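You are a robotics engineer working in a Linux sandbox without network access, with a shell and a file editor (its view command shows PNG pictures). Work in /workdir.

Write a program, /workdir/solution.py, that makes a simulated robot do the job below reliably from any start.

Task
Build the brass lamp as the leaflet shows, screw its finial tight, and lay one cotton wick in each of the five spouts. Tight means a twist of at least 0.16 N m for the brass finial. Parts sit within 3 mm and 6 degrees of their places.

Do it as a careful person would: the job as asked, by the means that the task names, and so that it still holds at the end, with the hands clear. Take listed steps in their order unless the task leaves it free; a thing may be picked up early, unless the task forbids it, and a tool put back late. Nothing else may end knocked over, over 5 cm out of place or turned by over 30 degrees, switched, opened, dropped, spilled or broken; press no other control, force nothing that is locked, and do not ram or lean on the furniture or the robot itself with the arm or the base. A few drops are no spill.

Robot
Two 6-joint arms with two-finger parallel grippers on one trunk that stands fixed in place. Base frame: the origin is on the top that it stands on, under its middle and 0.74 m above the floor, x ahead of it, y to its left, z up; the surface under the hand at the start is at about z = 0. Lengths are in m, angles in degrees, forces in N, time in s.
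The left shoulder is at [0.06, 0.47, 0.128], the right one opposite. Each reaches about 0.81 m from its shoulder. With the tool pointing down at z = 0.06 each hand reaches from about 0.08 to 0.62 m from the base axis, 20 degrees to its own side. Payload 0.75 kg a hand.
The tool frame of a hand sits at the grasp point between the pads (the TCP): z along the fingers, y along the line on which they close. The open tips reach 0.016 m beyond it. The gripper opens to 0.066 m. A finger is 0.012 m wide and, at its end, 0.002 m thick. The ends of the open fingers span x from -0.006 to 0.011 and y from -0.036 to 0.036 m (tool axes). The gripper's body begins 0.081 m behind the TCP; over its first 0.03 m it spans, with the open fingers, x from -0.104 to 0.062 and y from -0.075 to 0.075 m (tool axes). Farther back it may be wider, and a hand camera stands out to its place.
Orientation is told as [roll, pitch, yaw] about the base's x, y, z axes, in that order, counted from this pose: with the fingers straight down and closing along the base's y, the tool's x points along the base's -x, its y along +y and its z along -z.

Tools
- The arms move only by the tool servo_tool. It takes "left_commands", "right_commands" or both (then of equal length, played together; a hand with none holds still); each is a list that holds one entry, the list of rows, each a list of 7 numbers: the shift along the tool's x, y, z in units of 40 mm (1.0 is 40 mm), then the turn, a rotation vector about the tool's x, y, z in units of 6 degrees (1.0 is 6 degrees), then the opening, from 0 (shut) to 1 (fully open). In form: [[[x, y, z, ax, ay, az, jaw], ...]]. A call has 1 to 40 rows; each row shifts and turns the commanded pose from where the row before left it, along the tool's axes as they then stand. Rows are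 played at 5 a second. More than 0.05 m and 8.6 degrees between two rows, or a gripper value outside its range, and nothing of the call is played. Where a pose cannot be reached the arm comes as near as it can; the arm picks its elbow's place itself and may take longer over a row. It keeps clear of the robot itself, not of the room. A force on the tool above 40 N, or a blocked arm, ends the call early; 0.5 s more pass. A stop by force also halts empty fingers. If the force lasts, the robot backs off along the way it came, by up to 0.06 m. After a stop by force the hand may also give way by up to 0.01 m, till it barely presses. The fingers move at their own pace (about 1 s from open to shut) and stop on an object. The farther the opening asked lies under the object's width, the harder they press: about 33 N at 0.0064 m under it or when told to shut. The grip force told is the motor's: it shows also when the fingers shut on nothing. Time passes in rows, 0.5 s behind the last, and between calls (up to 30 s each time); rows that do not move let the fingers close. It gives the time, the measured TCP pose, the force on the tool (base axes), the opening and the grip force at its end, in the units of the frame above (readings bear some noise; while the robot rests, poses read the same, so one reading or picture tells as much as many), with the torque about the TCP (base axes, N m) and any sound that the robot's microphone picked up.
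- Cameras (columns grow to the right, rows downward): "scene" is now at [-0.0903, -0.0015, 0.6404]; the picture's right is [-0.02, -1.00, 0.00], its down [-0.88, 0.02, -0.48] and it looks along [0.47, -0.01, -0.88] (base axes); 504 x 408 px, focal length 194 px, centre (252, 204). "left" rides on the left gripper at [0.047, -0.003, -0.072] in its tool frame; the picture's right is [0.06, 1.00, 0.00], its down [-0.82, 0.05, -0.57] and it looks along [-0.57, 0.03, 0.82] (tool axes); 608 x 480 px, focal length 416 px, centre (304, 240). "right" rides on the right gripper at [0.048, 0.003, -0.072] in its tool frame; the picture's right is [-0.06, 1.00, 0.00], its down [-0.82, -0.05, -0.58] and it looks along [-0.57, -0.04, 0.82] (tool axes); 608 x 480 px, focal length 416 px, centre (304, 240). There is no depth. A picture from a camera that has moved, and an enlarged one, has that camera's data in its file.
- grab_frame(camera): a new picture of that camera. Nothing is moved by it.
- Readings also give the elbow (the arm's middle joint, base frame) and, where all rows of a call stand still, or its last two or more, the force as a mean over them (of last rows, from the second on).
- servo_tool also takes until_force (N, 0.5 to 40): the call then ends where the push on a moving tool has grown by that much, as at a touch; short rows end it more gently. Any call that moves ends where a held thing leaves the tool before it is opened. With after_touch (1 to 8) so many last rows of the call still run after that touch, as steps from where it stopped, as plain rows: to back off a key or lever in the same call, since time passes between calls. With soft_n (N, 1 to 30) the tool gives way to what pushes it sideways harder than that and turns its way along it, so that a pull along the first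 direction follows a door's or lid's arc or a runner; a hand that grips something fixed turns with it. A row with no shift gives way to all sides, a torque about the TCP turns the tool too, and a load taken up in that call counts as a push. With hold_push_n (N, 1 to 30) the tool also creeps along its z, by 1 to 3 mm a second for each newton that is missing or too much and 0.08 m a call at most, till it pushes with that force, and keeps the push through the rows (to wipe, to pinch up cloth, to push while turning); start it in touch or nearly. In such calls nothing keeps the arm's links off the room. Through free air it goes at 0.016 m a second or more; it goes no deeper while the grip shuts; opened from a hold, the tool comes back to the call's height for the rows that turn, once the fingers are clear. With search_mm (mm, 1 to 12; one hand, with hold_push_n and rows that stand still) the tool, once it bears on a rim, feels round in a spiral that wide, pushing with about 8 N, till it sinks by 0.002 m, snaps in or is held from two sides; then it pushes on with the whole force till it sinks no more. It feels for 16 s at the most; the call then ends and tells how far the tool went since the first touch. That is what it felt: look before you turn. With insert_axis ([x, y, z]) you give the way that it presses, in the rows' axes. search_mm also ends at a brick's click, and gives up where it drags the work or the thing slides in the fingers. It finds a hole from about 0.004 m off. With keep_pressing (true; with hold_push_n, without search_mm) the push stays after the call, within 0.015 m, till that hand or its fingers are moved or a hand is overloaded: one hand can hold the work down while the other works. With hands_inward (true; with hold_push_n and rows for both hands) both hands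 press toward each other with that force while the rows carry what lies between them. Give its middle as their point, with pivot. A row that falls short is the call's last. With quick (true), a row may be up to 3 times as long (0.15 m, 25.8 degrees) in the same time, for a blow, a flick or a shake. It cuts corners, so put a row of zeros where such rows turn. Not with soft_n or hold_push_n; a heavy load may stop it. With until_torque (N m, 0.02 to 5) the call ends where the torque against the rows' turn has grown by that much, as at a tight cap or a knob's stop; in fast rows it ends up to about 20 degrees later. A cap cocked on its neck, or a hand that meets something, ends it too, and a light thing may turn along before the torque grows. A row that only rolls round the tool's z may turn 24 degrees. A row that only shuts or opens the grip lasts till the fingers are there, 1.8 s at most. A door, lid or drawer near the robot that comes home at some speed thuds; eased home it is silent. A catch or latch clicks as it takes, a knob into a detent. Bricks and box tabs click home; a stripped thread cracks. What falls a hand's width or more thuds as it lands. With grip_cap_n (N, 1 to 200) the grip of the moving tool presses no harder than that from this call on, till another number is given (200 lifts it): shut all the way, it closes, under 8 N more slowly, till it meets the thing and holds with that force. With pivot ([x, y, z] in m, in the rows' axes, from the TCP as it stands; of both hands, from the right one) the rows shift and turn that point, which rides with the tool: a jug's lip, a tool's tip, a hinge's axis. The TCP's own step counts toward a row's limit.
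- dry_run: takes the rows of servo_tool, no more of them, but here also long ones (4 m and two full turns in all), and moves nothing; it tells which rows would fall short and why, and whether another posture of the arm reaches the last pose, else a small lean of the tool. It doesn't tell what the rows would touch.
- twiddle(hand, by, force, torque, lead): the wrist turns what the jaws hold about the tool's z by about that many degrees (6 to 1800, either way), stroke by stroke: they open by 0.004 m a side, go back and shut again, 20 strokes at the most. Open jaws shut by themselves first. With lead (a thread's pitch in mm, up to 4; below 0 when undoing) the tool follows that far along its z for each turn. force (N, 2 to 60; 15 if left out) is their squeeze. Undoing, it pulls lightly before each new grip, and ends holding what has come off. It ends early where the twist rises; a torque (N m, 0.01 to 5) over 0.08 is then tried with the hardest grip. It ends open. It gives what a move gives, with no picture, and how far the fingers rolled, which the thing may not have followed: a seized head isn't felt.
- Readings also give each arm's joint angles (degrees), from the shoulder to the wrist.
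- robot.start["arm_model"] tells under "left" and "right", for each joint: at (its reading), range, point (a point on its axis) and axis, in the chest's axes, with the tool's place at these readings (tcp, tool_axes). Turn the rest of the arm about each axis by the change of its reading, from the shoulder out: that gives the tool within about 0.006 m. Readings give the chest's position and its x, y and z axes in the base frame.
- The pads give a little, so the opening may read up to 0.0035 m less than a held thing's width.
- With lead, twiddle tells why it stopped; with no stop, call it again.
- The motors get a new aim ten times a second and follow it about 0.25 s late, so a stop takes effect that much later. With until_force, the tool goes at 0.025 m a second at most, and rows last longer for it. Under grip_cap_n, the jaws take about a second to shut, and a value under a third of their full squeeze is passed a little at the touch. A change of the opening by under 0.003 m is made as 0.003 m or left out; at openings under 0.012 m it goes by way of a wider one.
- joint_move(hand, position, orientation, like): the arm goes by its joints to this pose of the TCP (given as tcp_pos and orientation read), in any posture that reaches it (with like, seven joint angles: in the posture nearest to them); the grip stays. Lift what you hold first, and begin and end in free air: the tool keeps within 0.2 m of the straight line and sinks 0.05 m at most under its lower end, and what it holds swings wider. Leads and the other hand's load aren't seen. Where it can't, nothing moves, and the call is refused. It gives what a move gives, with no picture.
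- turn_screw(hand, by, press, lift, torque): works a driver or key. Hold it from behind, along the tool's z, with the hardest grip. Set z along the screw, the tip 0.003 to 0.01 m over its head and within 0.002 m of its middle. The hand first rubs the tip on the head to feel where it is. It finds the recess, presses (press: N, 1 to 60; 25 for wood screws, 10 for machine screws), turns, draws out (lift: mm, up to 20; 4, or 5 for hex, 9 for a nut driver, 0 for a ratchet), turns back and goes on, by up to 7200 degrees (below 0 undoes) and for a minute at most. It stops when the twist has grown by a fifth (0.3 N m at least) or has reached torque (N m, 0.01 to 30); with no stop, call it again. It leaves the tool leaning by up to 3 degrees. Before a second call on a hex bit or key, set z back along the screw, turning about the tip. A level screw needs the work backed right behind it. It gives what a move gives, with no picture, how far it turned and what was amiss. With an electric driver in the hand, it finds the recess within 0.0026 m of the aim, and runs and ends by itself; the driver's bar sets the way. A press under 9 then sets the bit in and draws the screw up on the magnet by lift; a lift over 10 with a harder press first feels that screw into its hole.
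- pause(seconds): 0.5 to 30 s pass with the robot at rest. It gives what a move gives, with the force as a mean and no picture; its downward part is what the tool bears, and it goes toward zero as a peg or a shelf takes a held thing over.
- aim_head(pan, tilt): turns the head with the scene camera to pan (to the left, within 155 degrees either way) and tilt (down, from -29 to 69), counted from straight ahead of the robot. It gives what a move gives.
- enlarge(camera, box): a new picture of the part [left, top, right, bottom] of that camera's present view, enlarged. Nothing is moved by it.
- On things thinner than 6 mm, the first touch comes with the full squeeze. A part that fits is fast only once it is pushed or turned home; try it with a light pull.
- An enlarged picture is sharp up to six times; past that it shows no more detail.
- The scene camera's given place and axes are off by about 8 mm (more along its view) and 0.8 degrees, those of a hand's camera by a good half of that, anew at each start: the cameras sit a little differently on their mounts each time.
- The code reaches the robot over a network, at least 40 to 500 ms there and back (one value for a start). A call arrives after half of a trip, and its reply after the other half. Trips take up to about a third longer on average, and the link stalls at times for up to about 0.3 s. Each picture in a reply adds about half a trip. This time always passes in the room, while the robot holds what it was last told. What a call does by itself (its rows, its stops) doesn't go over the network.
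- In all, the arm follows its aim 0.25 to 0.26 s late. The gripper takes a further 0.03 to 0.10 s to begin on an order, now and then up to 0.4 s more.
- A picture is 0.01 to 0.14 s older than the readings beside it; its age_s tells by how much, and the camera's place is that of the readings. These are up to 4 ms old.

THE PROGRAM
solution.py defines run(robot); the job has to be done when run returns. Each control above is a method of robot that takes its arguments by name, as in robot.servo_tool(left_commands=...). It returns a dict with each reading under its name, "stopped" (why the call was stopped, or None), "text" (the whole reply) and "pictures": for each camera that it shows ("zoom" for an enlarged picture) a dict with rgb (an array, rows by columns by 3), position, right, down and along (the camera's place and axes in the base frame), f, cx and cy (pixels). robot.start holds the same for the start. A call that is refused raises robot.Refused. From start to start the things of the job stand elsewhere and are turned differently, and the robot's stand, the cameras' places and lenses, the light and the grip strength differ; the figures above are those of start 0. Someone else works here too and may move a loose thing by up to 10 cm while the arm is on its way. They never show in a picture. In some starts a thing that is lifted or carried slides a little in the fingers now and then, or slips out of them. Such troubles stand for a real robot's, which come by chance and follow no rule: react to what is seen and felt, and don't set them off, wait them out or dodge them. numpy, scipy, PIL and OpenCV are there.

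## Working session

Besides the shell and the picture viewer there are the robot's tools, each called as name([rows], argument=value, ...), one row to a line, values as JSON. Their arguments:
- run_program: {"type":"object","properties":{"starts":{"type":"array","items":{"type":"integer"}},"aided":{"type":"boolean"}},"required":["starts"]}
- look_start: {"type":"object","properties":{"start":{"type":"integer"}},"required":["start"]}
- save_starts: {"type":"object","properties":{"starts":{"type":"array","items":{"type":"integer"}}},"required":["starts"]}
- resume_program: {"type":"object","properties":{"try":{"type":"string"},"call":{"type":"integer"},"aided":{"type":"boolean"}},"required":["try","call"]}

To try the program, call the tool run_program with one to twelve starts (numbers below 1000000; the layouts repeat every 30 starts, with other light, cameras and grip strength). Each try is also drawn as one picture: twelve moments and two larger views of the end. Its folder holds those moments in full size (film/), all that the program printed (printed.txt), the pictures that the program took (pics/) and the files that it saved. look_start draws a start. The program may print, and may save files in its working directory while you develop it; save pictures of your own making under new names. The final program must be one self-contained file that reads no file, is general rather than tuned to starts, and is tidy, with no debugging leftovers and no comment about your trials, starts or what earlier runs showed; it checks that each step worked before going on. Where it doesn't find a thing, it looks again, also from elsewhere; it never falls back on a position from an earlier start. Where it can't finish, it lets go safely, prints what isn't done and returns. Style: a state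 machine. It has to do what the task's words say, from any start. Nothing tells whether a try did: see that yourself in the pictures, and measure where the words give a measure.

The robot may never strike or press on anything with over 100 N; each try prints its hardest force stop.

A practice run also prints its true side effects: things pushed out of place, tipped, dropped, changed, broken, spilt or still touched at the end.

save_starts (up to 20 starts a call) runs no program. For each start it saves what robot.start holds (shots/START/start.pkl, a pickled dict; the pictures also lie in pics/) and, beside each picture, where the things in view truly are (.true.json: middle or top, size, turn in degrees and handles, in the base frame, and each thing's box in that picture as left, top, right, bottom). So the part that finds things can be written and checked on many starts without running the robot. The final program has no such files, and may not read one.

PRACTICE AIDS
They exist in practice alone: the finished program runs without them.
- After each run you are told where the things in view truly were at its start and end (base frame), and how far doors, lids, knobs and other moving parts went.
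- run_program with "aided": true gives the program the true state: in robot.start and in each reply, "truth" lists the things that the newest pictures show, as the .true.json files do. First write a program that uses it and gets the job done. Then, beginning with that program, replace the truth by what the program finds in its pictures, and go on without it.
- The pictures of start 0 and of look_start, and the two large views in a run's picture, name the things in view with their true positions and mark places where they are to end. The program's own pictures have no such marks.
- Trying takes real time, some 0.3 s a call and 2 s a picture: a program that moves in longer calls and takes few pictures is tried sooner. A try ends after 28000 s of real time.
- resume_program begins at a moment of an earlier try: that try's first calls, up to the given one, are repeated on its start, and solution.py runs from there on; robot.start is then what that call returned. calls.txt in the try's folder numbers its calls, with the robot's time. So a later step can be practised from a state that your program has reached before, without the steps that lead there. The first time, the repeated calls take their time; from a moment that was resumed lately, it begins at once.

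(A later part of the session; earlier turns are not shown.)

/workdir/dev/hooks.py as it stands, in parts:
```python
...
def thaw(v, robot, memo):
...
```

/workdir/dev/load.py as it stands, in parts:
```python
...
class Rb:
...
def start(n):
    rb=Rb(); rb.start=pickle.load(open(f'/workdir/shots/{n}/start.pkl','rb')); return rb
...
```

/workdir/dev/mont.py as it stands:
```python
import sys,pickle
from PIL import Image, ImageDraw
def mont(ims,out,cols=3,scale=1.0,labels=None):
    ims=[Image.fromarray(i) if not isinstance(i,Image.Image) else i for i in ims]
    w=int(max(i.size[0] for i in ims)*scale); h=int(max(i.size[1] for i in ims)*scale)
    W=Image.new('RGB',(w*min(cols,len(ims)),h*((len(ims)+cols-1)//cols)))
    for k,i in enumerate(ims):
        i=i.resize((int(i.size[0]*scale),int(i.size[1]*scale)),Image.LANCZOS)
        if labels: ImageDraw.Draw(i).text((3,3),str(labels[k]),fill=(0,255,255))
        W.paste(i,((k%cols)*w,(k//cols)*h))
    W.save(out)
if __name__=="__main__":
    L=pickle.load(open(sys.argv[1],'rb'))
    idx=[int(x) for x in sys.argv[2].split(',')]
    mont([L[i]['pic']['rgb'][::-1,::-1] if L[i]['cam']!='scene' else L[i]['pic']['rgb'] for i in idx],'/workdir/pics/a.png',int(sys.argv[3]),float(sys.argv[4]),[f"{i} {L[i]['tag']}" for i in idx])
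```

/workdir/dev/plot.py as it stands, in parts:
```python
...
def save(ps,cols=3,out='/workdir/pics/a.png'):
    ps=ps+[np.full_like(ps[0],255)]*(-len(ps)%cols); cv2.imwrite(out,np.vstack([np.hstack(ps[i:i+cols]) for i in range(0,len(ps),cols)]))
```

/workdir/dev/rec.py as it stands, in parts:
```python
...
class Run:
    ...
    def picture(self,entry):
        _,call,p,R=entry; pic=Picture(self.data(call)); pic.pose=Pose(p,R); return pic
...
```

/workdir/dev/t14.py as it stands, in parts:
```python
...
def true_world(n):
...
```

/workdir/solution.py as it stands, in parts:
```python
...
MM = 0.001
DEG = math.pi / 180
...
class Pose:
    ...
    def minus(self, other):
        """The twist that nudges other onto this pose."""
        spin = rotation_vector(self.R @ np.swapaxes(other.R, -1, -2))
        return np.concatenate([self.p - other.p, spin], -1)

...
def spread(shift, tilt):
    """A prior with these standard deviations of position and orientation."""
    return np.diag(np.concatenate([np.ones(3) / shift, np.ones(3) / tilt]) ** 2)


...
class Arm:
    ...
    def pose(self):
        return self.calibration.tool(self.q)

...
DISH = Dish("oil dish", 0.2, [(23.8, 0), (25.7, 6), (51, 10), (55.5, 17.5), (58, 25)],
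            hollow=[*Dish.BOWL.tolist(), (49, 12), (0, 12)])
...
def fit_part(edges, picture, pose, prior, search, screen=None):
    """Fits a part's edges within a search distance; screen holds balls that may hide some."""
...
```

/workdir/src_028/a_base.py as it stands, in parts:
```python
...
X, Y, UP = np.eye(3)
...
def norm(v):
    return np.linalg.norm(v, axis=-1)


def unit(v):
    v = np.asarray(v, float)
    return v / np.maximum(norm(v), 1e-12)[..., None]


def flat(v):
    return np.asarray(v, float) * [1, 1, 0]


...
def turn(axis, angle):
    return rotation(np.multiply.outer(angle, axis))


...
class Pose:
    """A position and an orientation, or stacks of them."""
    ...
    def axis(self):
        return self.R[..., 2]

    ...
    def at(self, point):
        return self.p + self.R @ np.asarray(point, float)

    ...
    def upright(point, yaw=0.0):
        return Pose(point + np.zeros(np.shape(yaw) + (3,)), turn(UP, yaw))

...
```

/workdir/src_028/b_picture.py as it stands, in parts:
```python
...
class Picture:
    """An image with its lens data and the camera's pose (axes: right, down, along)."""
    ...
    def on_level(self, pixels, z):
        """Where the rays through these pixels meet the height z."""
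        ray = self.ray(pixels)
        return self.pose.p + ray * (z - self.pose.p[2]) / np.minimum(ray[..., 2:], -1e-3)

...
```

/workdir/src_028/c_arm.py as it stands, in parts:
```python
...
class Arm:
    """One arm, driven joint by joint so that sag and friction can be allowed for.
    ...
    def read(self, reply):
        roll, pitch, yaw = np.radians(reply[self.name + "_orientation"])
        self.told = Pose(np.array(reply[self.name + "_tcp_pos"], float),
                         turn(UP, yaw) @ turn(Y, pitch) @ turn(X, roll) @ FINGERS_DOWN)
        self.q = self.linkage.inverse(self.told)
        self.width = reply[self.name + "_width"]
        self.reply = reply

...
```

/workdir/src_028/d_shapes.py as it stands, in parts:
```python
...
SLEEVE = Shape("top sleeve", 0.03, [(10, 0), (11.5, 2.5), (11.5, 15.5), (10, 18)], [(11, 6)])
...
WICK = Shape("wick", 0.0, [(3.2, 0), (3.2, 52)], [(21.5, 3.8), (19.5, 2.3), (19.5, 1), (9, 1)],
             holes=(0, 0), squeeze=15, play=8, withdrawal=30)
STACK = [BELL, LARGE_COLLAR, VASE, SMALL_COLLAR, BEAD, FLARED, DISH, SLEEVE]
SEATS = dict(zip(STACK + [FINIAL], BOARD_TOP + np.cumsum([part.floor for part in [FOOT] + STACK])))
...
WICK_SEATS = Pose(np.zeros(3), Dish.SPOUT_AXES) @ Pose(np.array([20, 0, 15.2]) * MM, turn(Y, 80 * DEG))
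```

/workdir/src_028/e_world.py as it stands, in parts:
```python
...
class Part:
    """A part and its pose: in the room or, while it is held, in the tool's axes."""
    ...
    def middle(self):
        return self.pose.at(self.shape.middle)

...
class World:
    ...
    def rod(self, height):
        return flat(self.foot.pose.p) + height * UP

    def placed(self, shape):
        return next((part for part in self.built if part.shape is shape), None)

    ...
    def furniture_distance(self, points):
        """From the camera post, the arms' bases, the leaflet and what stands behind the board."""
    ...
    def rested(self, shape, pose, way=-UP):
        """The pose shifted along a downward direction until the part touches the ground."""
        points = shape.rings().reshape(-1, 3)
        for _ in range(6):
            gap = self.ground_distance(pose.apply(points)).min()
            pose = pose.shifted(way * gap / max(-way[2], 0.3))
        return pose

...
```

```bash
cd /workdir; sed -n 1,88p src/h_rig.py | grep -v "# dev"; sed -n 186,226p src/g_plan.py; sed -n 260,267p src/g_plan.py; sed -n 286,292p src/g_plan.py; cat dev/t14.py | head -40
```

```text
# ---------------------------------------------------------------------------- the robot

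class Rig:
    """The two arms and three cameras, and the moves and looks that the steps share."""

    def __init__(self, robot):
        self.robot = robot
        self.arms = {name: Arm(robot, name) for name in ("left", "right")}
        self.lenses = {name: Picture(data) for name, data in robot.start["pictures"].items()}
        self.head = self.world = None
        self.room, self.random = 0.035, np.random.default_rng(0)

    def other(self, arm):
        return self.arms["left" if arm.name == "right" else "right"]

    def look(self, camera, target=None, half=0.0):
        """A new picture; with a target, enlarged to show that far round it."""
        arm = self.arms.get(camera)
        if target is None:
            picture = Picture(self.robot.grab_frame(camera=camera)["pictures"][camera])
        else:
            lens = self.lenses[camera]
            lens.pose = arm.calibration.camera(arm.q) if arm else self.head
            reach = lens.size * np.clip(half * lens.scale(target) / lens.size[1], 1 / 12, 0.5)
            middle = np.clip(lens.project(target), reach, lens.size - reach)
            box = np.rint([*(middle - reach), *(middle + reach)]).astype(int).tolist()
            picture = Picture(self.robot.enlarge(camera=camera, box=box)["pictures"]["zoom"])
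        if arm:
            arm.q = arm.linkage.inverse(picture.told @ arm.calibration.told_mount.inverse())
            picture.pose = arm.calibration.camera(arm.q)
        elif self.head:
            picture.pose = self.head
        return picture

    def travel(self, arm, goal, speed=0.04):
        """Takes the arm to these joint angles, moving the other one away if it is in the way."""
        if not arm.linkage.allows(goal, 0):
            raise Setback(f"the {arm.name} arm can't reach there")
        arm.regain_track()
        if np.abs(goal - arm.q).max() < 0.5 * DEG:
            return
        other = self.other(arm)
        for room in (self.room, self.room / 2, self.room / 4):
            for make_way in (False, True):
                others = arm_balls(other, other.q, other.width, other.held)
                blocked = ball_gaps(arm_balls(arm, goal, arm.jaw, arm.held), others).min() < 0.01
                if (make_way or blocked) and not other.held and not arm.parking:
                    self.park(other)
                    others = arm_balls(other, other.q, other.width)
                route = plan_route(self.world, arm, goal, others, room, self.random)
                if route is not None:
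                    arm.follow(arm.timed(route, speed), still=1)
                    miss = arm.pose.minus(arm.calibration.tool(goal))
                    arm.tracked = norm(miss[:3]) < 0.02 and norm(miss[3:]) < 5 * DEG
                    if not arm.tracked:
                        raise Setback(f"the {arm.name} arm didn't arrive")
                    return
        arm.shunned.append(goal)
        raise Setback(f"the {arm.name} arm finds no free way")

    def park(self, arm):
        """Puts the hand high up on its own side, out of the head camera's view of the board."""
        arm.parking = True
        try:
            self.travel(arm, np.radians([-10 * arm.side, -20, 100, 0, 80, 0]))
        finally:
            arm.parking = False

    def clear_hands(self):
        for arm in self.arms.values():
            self.park(arm)

    def find_board(self):
        for tilt in (None, 60, 69, 50):
            if tilt:
                self.robot.aim_head(pan=0, tilt=tilt)
            self.head = None
            picture = self.look("scene")
            board = find_board(picture)
            if board:
                board = self.world.board if self.world and self.world.foot else board
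                fit = sight_board(picture, board, (0.01, 1 * DEG), (12, 6, 3, 2))
                if fit.support > 0.4:
                    self.head = corrected_camera(picture, fit)
                    return board
        raise Setback("the work board isn't in sight")



def free_spots(world, part, taker, count=10):
    """Roomy places on the board, near the lamp or near the arm that is to take the part next."""
    grid = np.stack(np.meshgrid(np.arange(-0.1, 0.091, 0.03), np.arange(-0.24, 0.241, 0.03), BOARD_TOP), -1)
    spots = world.board.apply(grid.reshape(-1, 3))
    size = max(part.shape.radius, part.shape.height / 2) + 0.01
    gap = np.minimum(world.parts_distance(spots + 0.015 * UP, [part]), world.rails_distance(spots)) - size
    cost = 2 * ramp(gap, 0.045, 0) + norm(flat(spots - world.foot.pose.p)) / 0.15
    if taker:
        cost += 8 * ramp(norm(flat(spots - taker.linkage.shoulder)), 0.35, 0.65)
    order = [index for index in np.argsort(cost) if gap[index] > 0]
    chosen = []
    for index in order:
        if len(chosen) < count and all(norm(spots[index] - spots[other]) > 0.05 for other in chosen):
            chosen.append(index)
    return spots[chosen], cost[chosen]


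def plan_standing(world, arms, part, taker=None):
    """To a free place on the board, upright."""
    spots, costs = free_spots(world, part, taker)
    goals = Pose.upright(spots[:, None], np.arange(0, 360, 20) * DEG).flattened()
    return plan_transfer(world, arms, part, part.shape.grasps(range(-60, 71, 5)), goals,
                         np.repeat(costs, 18), 0.06)


def plan_laying(world, arms, part, taker=None):
    """To a free place, on its side with its top toward a shoulder, where it is easily stood up."""
    shape, goals, goal_costs = part.shape, [], []
    tilt = shape.rests[np.argmin(np.abs(shape.rests - math.pi / 2))]
    for spot, cost in zip(*free_spots(world, part, taker)):
        toward = min((arm.linkage.shoulder - spot for arm in arms), key=norm)
        for yaw in math.atan2(toward[1], toward[0]) + np.array([-30, 30]) * DEG:
            for spin in (0, math.pi):
                axes = turn(UP, yaw) @ turn(Y, tilt) @ turn(UP, spin)
                goals.append(world.rested(shape, Pose(spot + 0.03 * UP - axes @ shape.middle, axes)))
                goal_costs.append(cost)
    return plan_transfer(world, arms, part, shape.grasps(range(-170, 181, 10)), Pose.stack(goals),
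                         np.array(goal_costs), 0.07)

def viewpoints(arm, targets, yaws, tilts, distances, dip=0.0):
    """Tool poses whose camera has a target at dip beyond its middle, away from the fingers."""
    mount = arm.calibration.mount
    offsets = mount.p + np.outer(distances, turn(Y, dip) @ mount.axis)
    axes = tool_axes(np.radians(yaws)[:, None], np.radians(tilts)).reshape(-1, 1, 3, 3)
    return Pose(np.reshape(targets, (-1, 1, 1, 3)) - (axes @ offsets[..., None])[..., 0], axes).flattened()


def plan_view(world, arm, target, tilts, distances, dip=8 * DEG):
    """The easiest posture from which the camera sees the target, or None."""
    poses = viewpoints(arm, target, range(0, 360, 20), tilts, distances, dip)
    cost = rate(world, arm, [poses], room=0.02)
    return arm.joints(poses[np.argmin(cost)]) if np.isfinite(cost.min()) else None


exec(open('/workdir/dev/load.py').read())
def true_world(n):
    T=truth(n)['things']; b=[t for t in T if 'board' in t['name']]; f=[t for t in T if 'foot' in t['name']][0]['centre']
    W=World(Pose.upright([*(b[0]['centre'][:2] if b else (f[0]-.025,f[1])),0.])); W.rails=np.array([-0.085,-0.175,0])
    W.foot=Part(FOOT,Pose.upright([f[0],f[1],0.012]))
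    for t in T:
        s=[s for s in SEATS if s.name in t['name']]
        if s:
            s=s[0]; tilt=t['tilt']*DEG; yaw=t['yaw']*DEG-math.pi/2
            if s is LARGE_COLLAR and tilt>0.1: yaw=math.pi
            R=turn(UP,yaw)@turn(Y,tilt); W.loose.append(Part(s,W.rested(s,Pose(np.array(t['centre'])-R@s.middle,R))))
    for k in range(5): W.loose.append(Part(WICK,Pose.along(W.board.at([-0.085-0.026,-0.105-0.035*k,0.0232]),X)))
    return W
if __name__=='__main__':
  for n in map(int,sys.argv[1:]):
    W=true_world(n); rb=start(n); arms=[Arm(rb,h) for h in('left','right')]; print('start',n,W.foot.pose.p)
    t0=time.time(); print('  cal',[len(plan_calibration(W,a)) for a in arms],time.time()-t0)
    for s in STACK+[FINIAL]:
        part=[p for p in W.loose if p.shape is s]
        if part:
          part=part[0]; t0=time.time()
          for pl in (plan_threading,plan_standing,plan_laying)[s is FINIAL:]:
            P=pl(W,arms,part)
            if P: break
          if P: print('  %-13s %-14s %-5s cost %.1f tilt %3.0f slide %3.0f'%(s.name,pl.__name__,P.arm.name,P.cost,angle_between(P.grip.axis,-UP)/DEG,(P.goal.p[2]-SEATS[s])/MM),np.round(np.degrees(P.arm.joints(part.pose@P.grip))),np.round(np.degrees(P.arm.joints(P.goal@P.grip))),'%.1fs'%(time.time()-t0))
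          else: print('  ',s.name,'NONE')
          W.loose.remove(part)
        W.built.append(Part(s,Pose.upright(W.rod(SEATS[s]))))
```

```bash
cd /workdir; cat dev/rec.py | head -50; sed -n 132,188p src/f_find.py; grep -n "class Picture" -A48 src/b_picture.py | grep -v '^\d*-$' | head -70
```

```text
exec(open('/workdir/dev/load.py').read())
sys.path.insert(0,'/workdir/dev')
from mont import mont
from PIL import Image
class Run:
    def __init__(self,tag):
        self.dir=(glob.glob(f'/workdir/runs/{tag}')+glob.glob(f'/workdir/runs/{tag}*'))[0]; d=pickle.load(open(self.dir+'/rec.pkl','rb'))
        self.start,self.record,self.kept,self.state,self.snaps=d['start'],d['record'],d['kept'],d.get('state'),d.get('snaps')
        files=sorted(f for f in glob.glob(self.dir+'/pics/*.png') if not os.path.basename(f).startswith('000'))
        files.sort(key=lambda f:int(os.path.basename(f).split('_')[0]))
        calls=[i+1 for i,r in enumerate(self.record) if not isinstance(r[2],str) and r[2].get('pictures')]
        self.files=dict(zip(calls,files[len(files)-len(calls):]))
    def data(self,call):
        p=dict(list(self.record[call-1][2]['pictures'].values())[0]); p['rgb']=np.array(Image.open(self.files[call]).convert('RGB')); return p
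    def picture(self,entry):
        _,call,p,R=entry; pic=Picture(self.data(call)); pic.pose=Pose(p,R); return pic
    def job(self,call=1e9):
        return thaw(pickle.loads(zlib.decompress([x for x in self.snaps if x[0]<=call][-1][2])),Rb(),{})
    def arms(self):
        rb=Rb(); rb.start=self.start; arms={h:Arm(rb,h) for h in('left','right')}
        for h in arms:
            arms[h].calibration.told_mount=Pose(*self.state['mount'][h]); arms[h].calibration.set(self.state['cal'][h])
        return arms
    def show(self,calls,cols=3,scale=1.0,out='/workdir/pics/a.png'):
        ims=[]
        for c in calls:
            a=self.record[c-1][1]; rgb=self.data(c)['rgb']
            rgb=(255*(rgb/255)**0.75).astype(np.uint8)
            ims.append(rgb if a.get('camera')=='scene' else np.ascontiguousarray(rgb[::-1,::-1]))
        mont(ims,out,cols,scale,['%d %s'%(c,self.record[c-1][1].get('camera')) for c in calls])
P=lambda e:Pose(e[1],e[2])
def draw(p,groups,flip=True,k=1):
    im=cv2.resize((255*(p.rgb/255)**0.7).astype(np.uint8),None,fx=k,fy=k,interpolation=cv2.INTER_CUBIC)
    for pts,n,j in groups:
        for u in p.project(pts): cv2.circle(im,tuple(np.int32((u+0.5)*k*8-4).tolist()),12,(0,255,255) if j is brass_edge else (0,255,0),-1,cv2.LINE_AA,3)
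    return np.ascontiguousarray(im[::-1,::-1]) if flip else im
if __name__=='__main__':
    r=Run(sys.argv[1])
    if len(sys.argv)>2: r.show([int(c) for c in sys.argv[2].split(',')],int(sys.argv[3]) if len(sys.argv)>3 else 3,float(sys.argv[4]) if len(sys.argv)>4 else 1)
    else: print(list(r.files))
def world_of(r):
    s=r.state; W=World(Pose(*s['board'])); W.rails=s['rails']; mk=lambda t:Part(SHAPES[t[0]],Pose(t[1],t[2]))
    W.foot=mk(s['foot']); W.loose=[mk(t) for t in s['loose']]; W.built=[mk(t) for t in s['built']]; return W


def cotton_mask(picture, world):
    """The pixels that are pale on the board or, once no brass lies there, whiter than the open table."""
    size = int(0.012 * picture.scale(picture.on_level(picture.size / 2, 0))) + 3
    whiter = ndimage.black_tophat(ndimage.gaussian_filter(yellowness(picture.rgb), size / 20), size) > 0.05
    mask = is_cotton(picture.rgb) & ~ndimage.binary_dilation(
        ndimage.binary_opening(is_brass(picture.rgb) > 0.5, iterations=2), iterations=2)
    points = picture.on_level(np.argwhere(mask)[:, ::-1], BOARD_TOP)
    on_board = np.all(np.abs(world.on_board(points)[:, :2]) < BOARD_HALF - 2 * MM, 1)
    on_table = whiter[mask] & world.in_work_area(points) & (world.furniture_distance(points) > 0.012)
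    mask[mask] = on_board | on_table & bool(world.placed(FINIAL))
    return ndimage.binary_closing(mask, iterations=2)


def strands(points):
    """Splits a patch of level points into straight strips as wide as a wick, the fullest first."""
    normals, lines = heading(np.arange(0, 180, 3) * DEG), np.arange(-40, 41) * MM
    least = max(len(points) / 6, 40)
    while len(points) > least:
        offsets = (points - points.mean(0)) @ normals.T
        counts = np.sum(np.abs(offsets[::1 + len(points) // 400, :, None] - lines) < WICK.radius, 0)
        normal, line = np.unravel_index(np.argmax(counts), counts.shape)
        inside = np.abs(offsets[:, normal] - lines[line]) < 5.5 * MM
        if inside.sum() < least:
            return
        yield points[inside]
        points = points[~inside]


def lying_wick(middle, along, bed):
    """The pose of a wick at that place and heading; bed tells the least height of its axis at a point."""
    steps, slopes = np.linspace(-0.5, 0.5, 27) * WICK.height, np.arange(-0.5, 0.5, 0.01)
    lowest = np.max(bed(flat(middle) + np.outer(steps, along)) - np.outer(slopes, steps), 1)
    best = np.argmin(lowest + 1 * MM * np.abs(slopes))
    axis = unit(along + slopes[best] * UP)
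    return Pose.along(flat(middle) + lowest[best] * UP - WICK.height / 2 * axis, axis)


def wick_from_strand(picture, world, points):
    """The wick that a strip of cotton shows, though one of its ends may be hidden; or None."""
    centre, along = points.mean(0), np.linalg.eigh(np.cov(points.T))[1][:, 2]
    ends = centre + np.outer(np.percentile((points - centre) @ along, [0.5, 99.5]), along)
    beyond = ends + np.outer([-4 * MM, 4 * MM], along)
    colours = picture.sample(picture.project(beyond))
    free = picture.shows(beyond) & (np.maximum(is_board(colours), is_pale(colours)) > 0.5)
    if not free.any() or not 1.1 * MM < np.std((points - centre) @ np.cross(UP, along)) < 3 * MM:
        return None
    pixels = picture.project(ends)
    for _ in range(4):
        along, spare = unit(flat(ends[1] - ends[0])), norm(ends[1] - ends[0]) - WICK.height
        middle = ends.mean(0) + along * (min(spare, 2 * MM) / 2 - MM) * (int(free[1]) - int(free[0]))
        pose = lying_wick(middle, along, lambda points: world.ground_height(points) + WICK.radius)
        ends = picture.on_level(pixels, pose.apply(np.outer([0, WICK.height], UP))[:, 2:])
    fits = (-9 if free.all() else -20) * MM < spare < 9 * MM
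    return Part(WICK, pose) if fits and not world.behind_lamp(picture.pose.p, middle) else None

72:class Picture:
73-    """An image with its lens data and the camera's pose (axes: right, down, along)."""
74-
75-    def __init__(self, data):
76-        self.rgb = cv2.GaussianBlur(np.asarray(data["rgb"], np.float32), (0, 0), 0.7)
77-        self.size = np.array(self.rgb.shape[1::-1])
78-        self.f = data["f"]
79-        self.centre = np.array([data["cx"], data["cy"]]) - 0.5
80-        u, _, v = np.linalg.svd(np.column_stack([data["right"], data["down"], data["along"]]))
81-        self.told = Pose(np.array(data["position"], float), u @ v)
82-        self.pose = self.told
83-
84-    def local(self, points):
85-        return (points - self.pose.p) @ self.pose.R
86-
87-    def project(self, points):
88-        c = self.local(points)
89-        return self.centre + self.f * c[..., :2] / np.maximum(c[..., 2:], 1e-3)
90-
91-    def ray(self, pixels):
92-        xy = (np.asarray(pixels, float) - self.centre) / self.f
93-        return unit(np.concatenate([xy, np.ones_like(xy[..., :1])], -1)) @ self.pose.R.T
94-
95-    def on_level(self, pixels, z):
96-        """Where the rays through these pixels meet the height z."""
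97-        ray = self.ray(pixels)
98-        return self.pose.p + ray * (z - self.pose.p[2]) / np.minimum(ray[..., 2:], -1e-3)
99-
100-    def shows(self, points, margin=3):
101-        pixels = self.project(points)
102-        return np.all((pixels > margin) & (pixels < self.size - 1 - margin), -1)
103-
104-    def scale(self, point):
105-        """Pixels per metre at that point."""
106-        return self.f / max(self.local(point)[2], 0.01)
107-
108-    def sample(self, pixels):
109-        grid = np.asarray(pixels, np.float32)
110-        grid = grid.reshape(len(grid), -1, 2)
111-        colours = cv2.remap(self.rgb, grid[..., 0], grid[..., 1], cv2.INTER_LINEAR,
112-                            borderMode=cv2.BORDER_REPLICATE)
113-        return colours.reshape(np.shape(pixels)[:-1] + (3,))
114-
115-    def across(self, points, normals):
116-        """Image directions across an outline, and pixels gained that way per metre moved."""
117-        c = self.local(points)
118-        direction = unit((normals @ self.pose.R)[:, :2])
119-        lean = -np.sum(direction * c[:, :2], -1, keepdims=True) / c[:, 2:]
120-        return direction, self.f / c[:, 2:] * np.hstack([direction, lean]) @ self.pose.R.Tgrep: warning: stray \ before d
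```

```bash
cd /workdir; cat dev/load.py; ls runs/029_start112/pics | head -8; cat runs/029_start112/pics/000_scene.json; cat > dev/t80.py <<'E'
exec(open('/workdir/dev/rec.py').read().split("if __name__")[0])
import json
d='/workdir/runs/029_start112/'
def pic(n):
    j=json.load(open(d+'pics/'+n+'.json')); return j
print(pic('332_zoom'))
im=Image.open(d+'film/11_649s.png'); print(im.size)
E
python dev/t80.py; python - <<'E'
from PIL import Image, ImageDraw
d='/workdir/runs/029_start112/pics/'
names='297_zoom 304_zoom 305_zoom 306_zoom 320_right 322_right 324_right 326_right'.split()
W,H=400,320
im=Image.new('RGB',(W*4,H*2))
for i,n in enumerate(names):
    p=Image.open(d+n+'.png').convert('RGB'); p.thumbnail((W,H)); ImageDraw.Draw(p).text((4,4),n,fill=(0,255,255)); im.paste(p,(i%4*W,i//4*H))
im.save('/workdir/pics/a.png')
E
```

```text
import pickle,sys,glob,os,time,json
_s=''.join(open(f).read() for f in sorted(glob.glob('/workdir/src/*.py')))+open('/workdir/dev/hooks.py').read()
open('/tmp/all_%d.py'%os.getuid(),'w').write(_s); exec(compile(_s,'/tmp/all_%d.py'%os.getuid(),'exec'))
class Rb:
    class Refused(Exception): pass
def start(n):
    rb=Rb(); rb.start=pickle.load(open(f'/workdir/shots/{n}/start.pkl','rb')); return rb
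def truth(n):
    return json.load(open(glob.glob(f'/workdir/shots/{n}/pics/*scene*.true.json')[0]))
SHAPES={s.name:s for s in STACK+[FOOT,FINIAL,WICK]}
000_left.json
000_left.png
000_right.json
000_right.png
000_scene.json
000_scene.png
001_scene.json
001_scene.png
{"position": [-0.0816, 0.0263, 0.6548], "right": [0.3186, -0.9479, 0.0], "down": [-0.7356, -0.2472, -0.6307], "along": [0.5978, 0.2009, -0.776], "f": 210.8, "cx": 252.0, "cy": 204.0, "age_s": 0.046}{'position': [-0.0816, 0.0264, 0.6548], 'right': [0.3182, -0.948, 0.0], 'down': [-0.7357, -0.247, -0.6307], 'along': [0.5979, 0.2007, -0.776], 'f': 878.0, 'cx': 166.6, 'cy': 93.6, 'age_s': 0.015}
(640, 400)
```

View /workdir/pics/a.png

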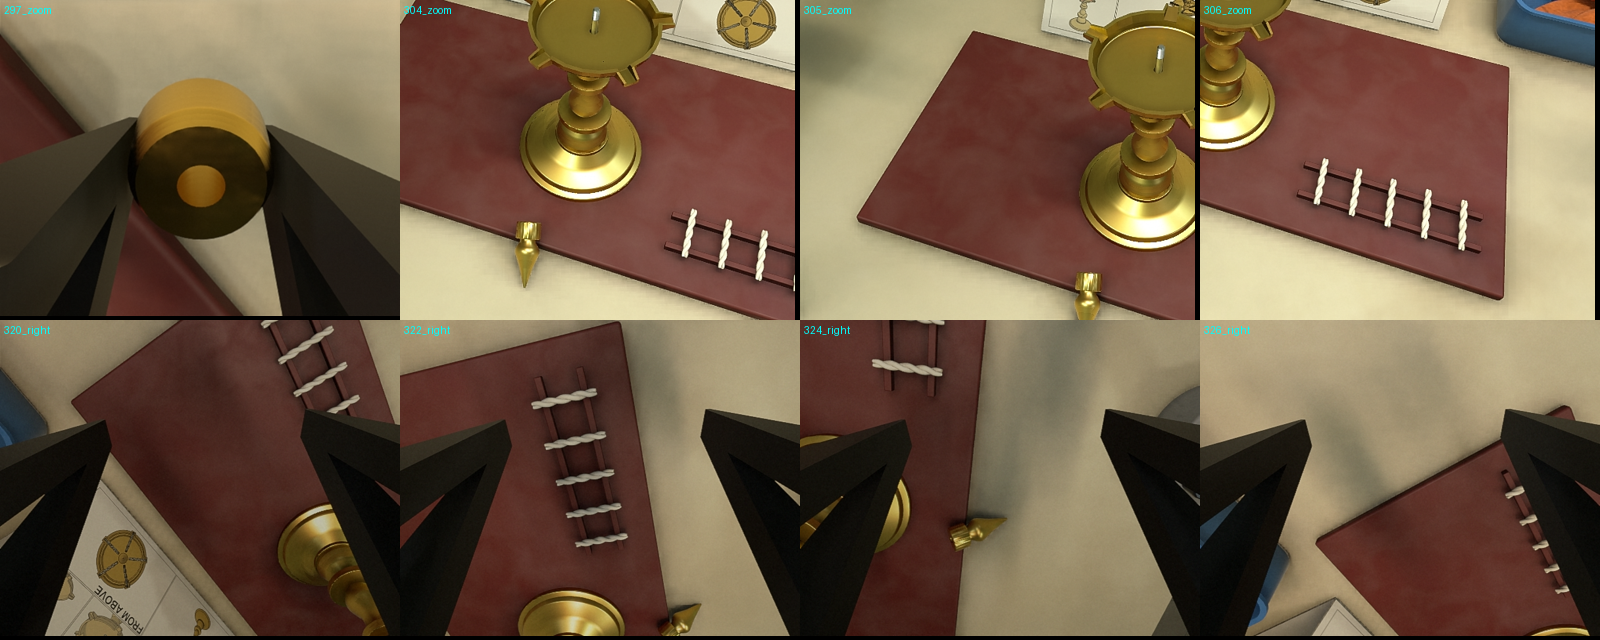

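```bash
cd /workdir; cat > dev/t80.py <<'E'
exec(open('/workdir/dev/t14.py').read().split("if __name__")[0])
j=json.load(open('/workdir/runs/029_start112/pics/000_scene.json')); j['rgb']=np.zeros((408,504,3)); p=Picture(j)
print('sleeve',p.on_level(np.array([396,343]),0.009))
print('table corners',[p.on_level((np.array(q)-[73,600])/0.98,0).round(2) for q in [(124,871),(252,737),(440,997),(550,955),(511,818)]])
n=22; W=true_world(n); rb=start(n); arms=[Arm(rb,h) for h in('left','right')]
W.loose=[p for p in W.loose if p.shape is WICK]
for s in STACK[:-1]: W.built.append(Part(s,Pose.upright(W.rod(SEATS[s]))))
rng=np.random.default_rng(0)
for x in (0.3,0.2,0.12,0.06,0.0,-0.06):
    row=[]
    for y in np.arange(-0.5,0.01,0.08):
        out=''
        for lying in (0,1):
            R=turn(UP,rng.uniform(0,6.3))@turn(Y,lying*math.pi/2)
            part=Part(SLEEVE,W.rested(SLEEVE,Pose(np.array([x,y,0.03]),R)))
            if W.furniture_distance(part.middle[None])[0]<0.012: out+='#'; continue
            W.loose.append(part); c='.'
            for k,pl in zip('TSL',(plan_threading,plan_standing,plan_laying)):
                P=pl(W,arms,part)
                if P: c=k if P.arm.name=='right' else k.lower(); break
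            W.loose.remove(part); out+=c
        row.append(out)
    print('x %.2f'%x,' '.join(row),flush=True)
E
OMP_NUM_THREADS=1 timeout 550 python dev/t80.py
```

```text
sleeve [ 0.1  -0.31  0.01]
table corners [array([-0.05,  0.69,  0.  ]), array([0.72, 0.68, 0.  ]), array([-0.04, -0.25, -0.  ]), array([ 0.13, -0.52,  0.  ]), array([ 0.57, -0.52,  0.  ])]
x 0.30 TT TT TT TT TT TT tT
x 0.20 TT TT TT TT TT TL tT
x 0.12 ## ## TT TT TT TT tT
x 0.06 ## ## TT TT TT TT #.
x 0.00 ## ## TT TT TT TT ##
x -0.06 ## ## TT TT TT TT ##
```

```bash
cd /workdir; sed -n 876,935p solution.py | grep -n "" | sed -n 1,62p | cut -d: -f2-; cat > dev/t81.py <<'E'
exec(open('/workdir/dev/rec.py').read().split("if __name__")[0])
out=[]
for d in sorted(glob.glob('/workdir/runs/%s_*'%sys.argv[1])):
    r=Run(os.path.basename(d))
    for e in r.kept:
        if e.get('kind')!='dish': continue
        pic=r.picture(e['picture']); pose=P(e['pose']); top=r.record[e['call']-1][0]=='enlarge'
        shift,yaw=(4*MM,3*DEG) if top else (1.5*MM,1*DEG)
        prior=spread(shift*np.array([1,1,0.6]),np.array([0.4*DEG,0.4*DEG,yaw]))
        row=[]
        for t in (0,-2,2,-4,4,-6,6,-8,8):
            f=fit_part(DISH.bowl_outline,pic,pose@Pose.upright(np.zeros(3),t*DEG),prior,2*shift,e['screen'])
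            row.append((f.support,f.count,*(f.pose.minus(pose)[:3]/MM),f.pose.minus(pose)[5]/DEG))
        out.append((d[-2:],e['call'],top,np.array(row)))
pickle.dump(out,open('/tmp/t81_%s.pkl'%sys.argv[1],'wb'))
E
(OMP_NUM_THREADS=1 python dev/t81.py 028 & OMP_NUM_THREADS=1 python dev/t81.py 021; wait); python - <<'E'
import pickle,numpy as np
np.set_printoptions(precision=2,suppress=True,linewidth=200)
o=pickle.load(open('/tmp/t81_028.pkl','rb'))+pickle.load(open('/tmp/t81_021.pkl','rb'))
for top in (False,True):
    a=np.array([x[3] for x in o if x[2]==top]); print(top,a.shape)
    print('support loss pct 5,25,50,75,95'); print(np.percentile(a[:,:1,0]-a[:,:,0],[0,5,25,50,75,95],axis=0))
    print('yaw diff vs start0 abs'); print(np.percentile(np.abs(a[:,:,5]-a[:,:1,5]),[25,50,75,95],axis=0))
    print('yaw of start 0',np.percentile(np.abs(a[:,0,5]),[50,75,90,99]))
for x in o:
    a=x[3]; k=np.argmax(a[:,0])
    if a[k,0]>a[0,0]+0.03: print(x[:3],k,a[0],a[k])
E
```

```text
    def spins(self):
        """The turns about its axis that leave the part looking the same."""
        return np.arange(0, 360, 10) * DEG


class Dish(Shape):
    """The oil dish: a bowl with five spouts, which is held by its slanting wall."""
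    SPOUT_AXES = turn(UP, np.arange(5) * 72 * DEG)
    # One side of a spout: root and tip of its upper edge, tip and root of its lower edge.
    SPOUT = np.array([[57.3, 8, 24.8], [68.6, 6.6, 22.7], [68.8, 6.6, 18.4], [55, 8, 16]]) * MM
    BOWL = np.array([(54.2, 25), (50, 13)])
    WALL, WALL_SLANT = np.array([54.3, 0, 20.5]) * MM, 23 * DEG
    # To roll it over: where a spout is held, its width there, and the edge that stays on the ground.
    HINGE, HINGE_WIDTH, EDGE = np.array([64, 0, 20]) * MM, 15 * MM, np.array([-59, 0, 23]) * MM

    def resting_axes(self):
        return (turn(UP, yaw * DEG) @ turn(Y, tilt) for tilt in (0, math.pi) for yaw in range(0, 72, 6))

    def distance(self, points):
        radius = np.hypot(points[..., 0], points[..., 1])
        angle = wrap(5 * np.arctan2(points[..., 1], points[..., 0])) / 5
        short = 69 * MM - radius * np.cos(angle)
        spout = np.maximum.reduce([
            np.abs(radius * np.sin(angle)) - 6.6 * MM - 0.12 * short, -short, short - 16 * MM,
            points[..., 2] - 22.7 * MM - 0.19 * short, 18.4 * MM - 0.176 * short - points[..., 2]])
        return np.minimum(super().distance(points), spout)

    def silhouette(self, eye):
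        groups = [super().silhouette(eye)]
        left, right = self.SPOUT, self.SPOUT * [1, -1, 1]
        edges = [(side[a], side[b]) for side in (left, right) for a, b in ((0, 1), (2, 3))]
        for axes in self.SPOUT_AXES:
            middle = axes @ (left.mean(0) * [1, 0, 1])
            for a, b in np.array(edges + [(left[2], right[2])]) @ axes.T:
                points = a + np.outer(np.linspace(0.15, 0.85, 4), b - a)
                groups.append((points, sight_normals(eye, points, b - a, points - middle)))
        return map(np.vstack, zip(*groups))

    def bowl_outline(self, picture, pose):
        """The silhouette, and both edges of the dark inner wall, which glare doesn't reach."""
        yield next(self.outline(picture, pose, shiny_edge))
        eye = pose.inverse().at(picture.pose.p)
        angles = (np.arange(5)[:, None] * 72 + np.arange(12, 61, 3)).ravel() * DEG
        for (radius, height), judge in zip(self.BOWL * MM, (wall_top_edge, wall_foot_edge)):
            radial = heading(angles)
            points = radius * radial + height * UP
            probes = points[:, None] + unit(eye - points)[:, None] * np.arange(3, 40, 2)[:, None] * MM
            wall_shows = np.sum((eye - points) * (0.37 * UP - 0.93 * radial), 1) > 0.05 * norm(eye - points)
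            seen = wall_shows & (self.distance(probes).min(1) > 0)
            normals = sight_normals(eye, points, np.cross(UP, radial), radial)
            yield pose.apply(points[seen]), normals[seen] @ pose.R.T, judge

    def lumps(self):
        spout = np.vstack([self.SPOUT, self.SPOUT * [1, -1, 1]])
        return super().lumps() + [spout @ axes.T for axes in self.SPOUT_AXES]

    def grasps(self, tilts):
        for between in (29 * DEG, 43 * DEG):
            wall = Pose.upright(np.zeros(3), between) @ Pose(self.WALL, turn(Y, self.WALL_SLANT))
False (162, 9, 6)
support loss pct 5,25,50,75,95
[[ 0.   -0.06 -0.09 -0.11 -0.07 -0.11 -0.01  0.01  0.01]
 [ 0.   -0.03 -0.02 -0.01 -0.02  0.02  0.02  0.05  0.06]
 [ 0.   -0.   -0.01  0.01  0.01  0.07  0.08  0.09  0.11]
 [ 0.    0.    0.    0.05  0.05  0.1   0.11  0.12  0.14]
 [ 0.    0.02  0.01  0.08  0.08  0.13  0.14  0.15  0.17]
 [ 0.    0.08  0.06  0.13  0.13  0.18  0.18  0.19  0.2 ]]
yaw diff vs start0 abs
[[ 0.    0.05  0.05  1.61  1.11  4.3   3.84  7.77  7.86]
 [ 0.    0.11  0.09  2.09  1.9   5.52  5.37  8.59  8.95]
 [ 0.    1.21  1.02  2.85  2.42  7.    6.73  9.62  9.68]
 [ 0.    2.15  1.87  4.69  4.18  8.4   8.6  10.79 10.24]]
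yaw of start 0 [0.2  0.4  0.95 2.02]
True (48, 9, 6)
support loss pct 5,25,50,75,95
[[ 0.   -0.   -0.   -0.   -0.   -0.   -0.   -0.    0.17]
 [ 0.   -0.   -0.   -0.   -0.   -0.   -0.    0.15  0.18]
 [ 0.   -0.   -0.    0.   -0.    0.   -0.    0.19  0.19]
 [ 0.    0.    0.    0.   -0.    0.    0.    0.21  0.2 ]
 [ 0.    0.    0.    0.    0.    0.    0.    0.21  0.21]
 [ 0.    0.    0.    0.    0.    0.    0.2   0.22  0.23]]
yaw diff vs start0 abs
[[ 0.    0.    0.    0.01  0.01  0.01  0.01  9.91 10.09]
 [ 0.    0.    0.    0.01  0.01  0.01  0.01 10.07 10.16]
 [ 0.    0.01  0.01  0.01  0.01  0.02  0.02 10.39 10.37]
 [ 0.    0.02  0.01  0.03  0.03  0.09  9.82 10.89 11.05]]
yaw of start 0 [0.15 0.22 0.34 1.64]
('80', 451, False) 1 [  0.55 129.     0.48  -0.18  -0.23   1.26] [  0.58 131.     0.58  -0.27   1.12  -0.34]
('81', 451, False) 3 [ 0.33 94.    0.05  2.17  1.01 -0.34] [ 0.44 98.    0.49  1.08 -2.29 -1.86]
('84', 389, False) 1 [  0.64 103.    -0.69  -0.08   0.9    0.8 ] [  0.68 104.    -0.1    0.42   0.27  -0.18]
('86', 515, False) 2 [ 0.79 95.    0.01  1.33  1.21 -1.19] [ 0.85 95.    0.2   0.25  0.19 -0.15]
('86', 527, False) 1 [  0.9  107.     1.    -1.42  -1.79  -0.29] [  0.93 107.     0.99  -1.33  -1.7   -0.42]
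('86', 535, False) 4 [  0.78 100.     0.29   1.33   1.66  -1.16] [  0.85 101.     0.42   0.33   0.76  -0.06]
('88', 471, False) 1 [  0.65 152.    -0.42  -0.34   0.24   0.2 ] [  0.72 152.    -0.53  -0.53  -0.21   0.06]
('89', 388, False) 3 [ 0.75 93.    0.17  1.78  1.58  1.07] [ 0.79 91.    0.01  2.82  0.73  0.  ]
('60', 447, False) 1 [  0.88 105.     0.15   0.23  -2.09   0.94] [  0.94 104.     1.04  -0.34  -1.18   0.03]
('62', 435, False) 3 [ 0.6  91.    0.12 -0.09 -0.99 -0.12] [ 0.64 92.   -0.19  0.07 -0.61 -0.4 ]
('63', 591, False) 2 [  0.5  107.     0.87  -0.23  -0.67  -0.41] [  0.59 106.    -0.13  -0.33   0.42   0.5 ]
('64', 435, False) 4 [  0.64 109.    -0.22  -1.16   1.93  -0.65] [  0.67 110.    -0.44  -1.04   0.65   1.15]
('66', 400, False) 2 [  0.72 128.    -0.03   0.55  -0.08  -0.1 ] [  0.77 126.    -0.     0.6    0.44   0.15]
('67', 408, False) 1 [  0.67 112.    -2.87   1.59  -0.44  -2.18] [  0.7  114.    -2.88   1.65  -0.25  -0.02]
('70', 401, False) 2 [  0.63 123.     0.43   0.12  -0.54  -1.29] [  0.69 125.     0.28   0.12   0.4    0.04]
```

```bash
cd /workdir; cat > dev/t82.py <<'E'
exec(open('/workdir/dev/rec.py').read().split("if __name__")[0])
import re
rows=[]
for d in sorted(glob.glob('/workdir/runs/028_*')+glob.glob('/workdir/runs/021_*')):
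    r=Run(os.path.basename(d)); text=open(d+'/printed.txt').read().split('\n')
    def lines(a,b,key): return [l for l in text if re.match(r'\[ *\d+',l) and a<=int(re.match(r'\[ *(\d+)',l).group(1))<=b and key in l]
    nums=lambda l:[float(x) for x in re.findall(r'-?\d+\.?\d*',l.split(']',1)[1])]
    get=lambda k:thaw(pickle.loads(zlib.decompress(r.snaps[k][2])),Rb(),{})
    pending=[]
    for k,(c,label,_) in enumerate(r.snaps[:-1]):
        if label=='lay_wick' and r.snaps[k+1][1]=='choose':
            j=get(k+1); c2=r.snaps[k+1][0]; goal=j.plan.goal; dish=j.world.placed(DISH).pose
            s=np.array([nums(l) for l in lines(c+1,c2,'settle')]); h=nums(lines(c+1,c2,'held wick')[0]); f=nums(lines(c+1,c2,'] dish ')[0])
            rad=unit(flat(goal.at(WICK.middle)-dish.p)); sg=np.sign(goal.axis@rad)
            ok=h[1]>=14 and h[0]>0.45+norm(h[2:5])/15
            tool=goal@j.plan.grip; cam=tool.R[:,0]@rad
            pending.append((goal,rad,[int(d[-2:]),c,j.plan.arm.name=='left',j.plan.part.middle[2]>0.15,cam,len(s),s[-1,2],s[:,2].min(),s[-1]@rad,h[0],ok*h[4]*sg,f[0],f[4]]))
        if label=='inspect' and r.snaps[k+1][1] in('choose','finish','survey'):
            j=get(k+1); wicks=[p for p in j.world.parts if p.in_dish]; seats=j.world.placed(DISH).pose@WICK_SEATS
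            for goal,rad,row in pending:
                w=min(wicks,key=lambda w:norm(w.middle-goal.at(WICK.middle))); seat=seats[np.argmin(norm(seats.at(WICK.middle)-w.middle))]
                o=(w.middle-seat.at(WICK.middle))/MM; rows.append(row+[o@rad,o@np.cross(UP,rad)])
            pending=[]
a=np.array(rows,float); np.save('/tmp/t82.npy',a)
names='start call left relay camdir nsettle zlast zmin radmiss hsupp hcorr dsupp dz RAD LAT'.split()
print(len(a),'rad mean/std',a[:,13].mean(),a[:,13].std(),'lat',a[:,14].std())
for i,n in enumerate(names[2:13],2): print('%-8s corr rad %.2f  |rad| %.2f |lat| %.2f   mean %.2f std %.2f'%(n,np.corrcoef(a[:,i],a[:,13])[0,1],np.corrcoef(a[:,i],abs(a[:,13]))[0,1],np.corrcoef(a[:,i],abs(a[:,14]))[0,1],a[:,i].mean(),a[:,i].std()))
np.set_printoptions(precision=1)
print(names); print(a[(np.hypot(a[:,13],a[:,14])>2.2)|(a[:,3]>0)])
for s in (-1,1): print('cam',s,a[np.sign(a[:,4])==s,13].mean(),a[np.sign(a[:,4])==s,13].std(),(np.sign(a[:,4])==s).sum())
E
OMP_NUM_THREADS=1 python dev/t82.py
```

```text
139 rad mean/std 0.24420976085238025 1.1186371515002431 lat 1.1067179609384108
left     corr rad -0.04  |rad| 0.11 |lat| -0.06   mean 0.55 std 0.50
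relay    corr rad -0.11  |rad| -0.04 |lat| -0.12   mean 0.14 std 0.35
camdir   corr rad 0.17  |rad| 0.09 |lat| -0.01   mean 0.10 std 0.98
nsettle  corr rad 0.01  |rad| 0.11 |lat| 0.07   mean 4.10 std 1.79
zlast    corr rad 0.09  |rad| 0.07 |lat| 0.12   mean 0.45 std 0.68
zmin     corr rad 0.05  |rad| -0.10 |lat| 0.14   mean -0.27 std 1.17
radmiss  corr rad 0.27  |rad| 0.07 |lat| 0.09   mean 0.02 std 0.48
hsupp    corr rad 0.28  |rad| 0.11 |lat| -0.09   mean 0.60 std 0.26
hcorr    corr rad -0.14  |rad| 0.09 |lat| 0.18   mean -0.26 std 0.60
dsupp    corr rad -0.14  |rad| 0.02 |lat| -0.06   mean 0.69 std 0.12
dz       corr rad -0.06  |rad| -0.00 |lat| 0.08   mean -0.04 std 0.90
['start', 'call', 'left', 'relay', 'camdir', 'nsettle', 'zlast', 'zmin', 'radmiss', 'hsupp', 'hcorr', 'dsupp', 'dz', 'RAD', 'LAT']
[[ 62.  433.    1.    0.   -1.   10.    1.1  -0.7   1.2   0.8   0.6   0.6  -1.    1.8   1.4]
 [ 62.  510.    1.    1.   -1.    3.    0.9   0.7  -0.3   0.6   0.    0.6  -0.4  -0.3  -0.8]
 [ 63.  460.    1.    0.   -1.    6.    1.1   0.3  -0.3   0.5   0.5   0.8  -1.   -1.9  -3.4]
 [ 63.  477.    0.    0.   -1.    9.    2.8   1.9   1.3   0.6   1.2   0.5   1.1  -0.9  -2.6]
 [ 63.  516.    0.    0.    1.    4.    1.   -1.6  -0.3   0.6  -0.5   0.5   1.7   2.1  -1.5]
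 [ 63.  550.    1.    1.   -1.    5.   -0.5  -0.7  -0.5   0.4   0.    0.8  -0.6  -0.9  -0.5]
 [ 63.  589.    0.    1.   -1.    5.    1.3   1.3  -0.4   0.8   0.6   0.5  -0.7   0.3  -0.9]
 [ 63.  605.    0.    1.    1.    5.   -0.8  -1.1   0.3   0.7  -2.4   0.5  -0.4   2.3  -0.1]
 [ 63.  625.    0.    1.   -1.    6.    0.2  -3.9  -0.5   0.7   0.1   0.8  -0.1  -0.5   0.3]
 [ 64.  388.    1.    0.    1.    2.    0.3   0.3   0.2   1.    0.    0.7  -0.4   3.7  -0.9]
 [ 64.  432.    0.    0.    1.    3.    0.6   0.6   0.4   0.8   0.    0.7   1.9   3.5   1.4]
 [ 64.  451.    1.    1.    1.    4.   -0.6  -0.6  -0.2   1.   -0.    0.7  -1.1  -1.2  -1.4]
 [ 64.  465.    1.    1.   -1.    4.   -0.3  -1.6   0.2   0.    0.    0.9   0.6   0.8   1.6]
 [ 66.  425.    1.    0.   -1.    4.    1.    0.4  -0.4   0.2   0.    0.8  -1.5  -1.7   1.9]
 [ 66.  479.    1.    1.   -1.    3.   -0.1  -0.1   0.1   0.2   0.    0.8  -0.2   0.1   2. ]
 [ 67.  406.    1.    0.    1.    4.    0.9   0.6   0.    1.    0.    0.7  -0.4   2.9  -1.7]
 [ 67.  433.    1.    0.    1.    5.    0.9  -1.2  -0.6   0.9   0.    0.6  -0.9   3.5   0. ]
 [ 67.  531.    1.    1.    1.    5.   -0.3  -0.3  -0.8   1.    0.    0.8  -0.2  -0.6   0.5]
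 [ 67.  547.    1.    1.    1.    2.    0.2   0.2  -0.8   0.6   0.    0.7  -0.4  -0.   -0. ]
 [ 68.  365.    1.    0.    1.    2.    0.4   0.4  -0.1   0.9   0.    0.7  -0.3   2.3   0.1]
 [ 68.  378.    1.    0.    1.    2.    0.2   0.2  -0.4   0.9   0.    0.7  -1.2   2.7  -0.6]
 [ 68.  435.    1.    1.    1.    4.    0.7   0.7  -0.2   1.    0.    0.7  -0.6   0.5   0.7]
 [ 68.  450.    1.    1.   -1.    5.    1.1   0.7   0.6   0.7   0.6   0.7  -0.4   1.2   0.3]
 [ 83.  430.    1.    0.    1.    5.    1.5   0.1  -0.1   0.6  -0.    0.8   0.2  -2.5  -1.3]
 [ 83.  446.    1.    0.   -1.    9.    0.8   0.6   1.9   0.4   0.    0.7  -0.6   2.2   1.7]
 [ 83.  516.    1.    1.    1.    2.    1.1   0.9   0.    0.4   0.    0.7   0.3  -0.1   1.9]
 [ 83.  530.    1.    1.   -1.    5.    0.9   0.5   0.4   0.3   0.    0.6  -0.2   0.6   0.5]
 [ 86.  393.    1.    0.    1.    8.    0.3  -4.3  -1.1   0.5  -0.    0.8  -0.2  -2.8  -1.8]
 [ 86.  464.    1.    0.   -1.    5.    1.1   1.1  -0.    0.    0.    0.9  -0.4   2.7  -1. ]
 [ 86.  499.    1.    1.   -1.    2.   -0.8  -0.8  -0.4   0.4  -0.    0.8   0.1  -0.6   0.4]
 [ 86.  513.    1.    1.   -1.    5.   -0.2  -2.5  -0.8   0.    0.    0.8   1.2  -2.5  -1.1]
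 [ 86.  533.    1.    1.   -1.    6.   -0.3  -2.7   0.6   0.    0.    0.8   1.7  -0.9   0.4]
 [ 87.  530.    0.    0.    1.    4.   -0.4  -0.7   0.3   0.7  -0.1   0.7   0.1   2.9   0.1]
 [ 87.  549.    1.    1.   -1.    5.    0.9   0.9   0.2   0.2   0.    0.9   0.6  -0.2  -0.3]
 [ 88.  446.    0.    0.    1.    2.    0.6   0.6   0.3   0.5  -0.    0.5   1.3  -1.5   2. ]
 [ 88.  478.    1.    1.    1.    4.   -1.1  -1.1  -0.3   0.6  -0.6   0.5  -0.1   0.5  -0. ]
 [ 89.  434.    0.    0.    1.    7.   -0.1  -2.4  -0.2   0.9  -2.1   0.5  -0.8   1.8   1.4]
 [ 89.  476.    0.    1.    1.    3.    0.2  -1.5   0.2   0.5  -0.    0.5  -0.9   0.8  -0.6]]
cam -1 0.03805495266592696 0.9605062148620512 63
cam 1 0.41510124658588754 1.208078561768159 76
```

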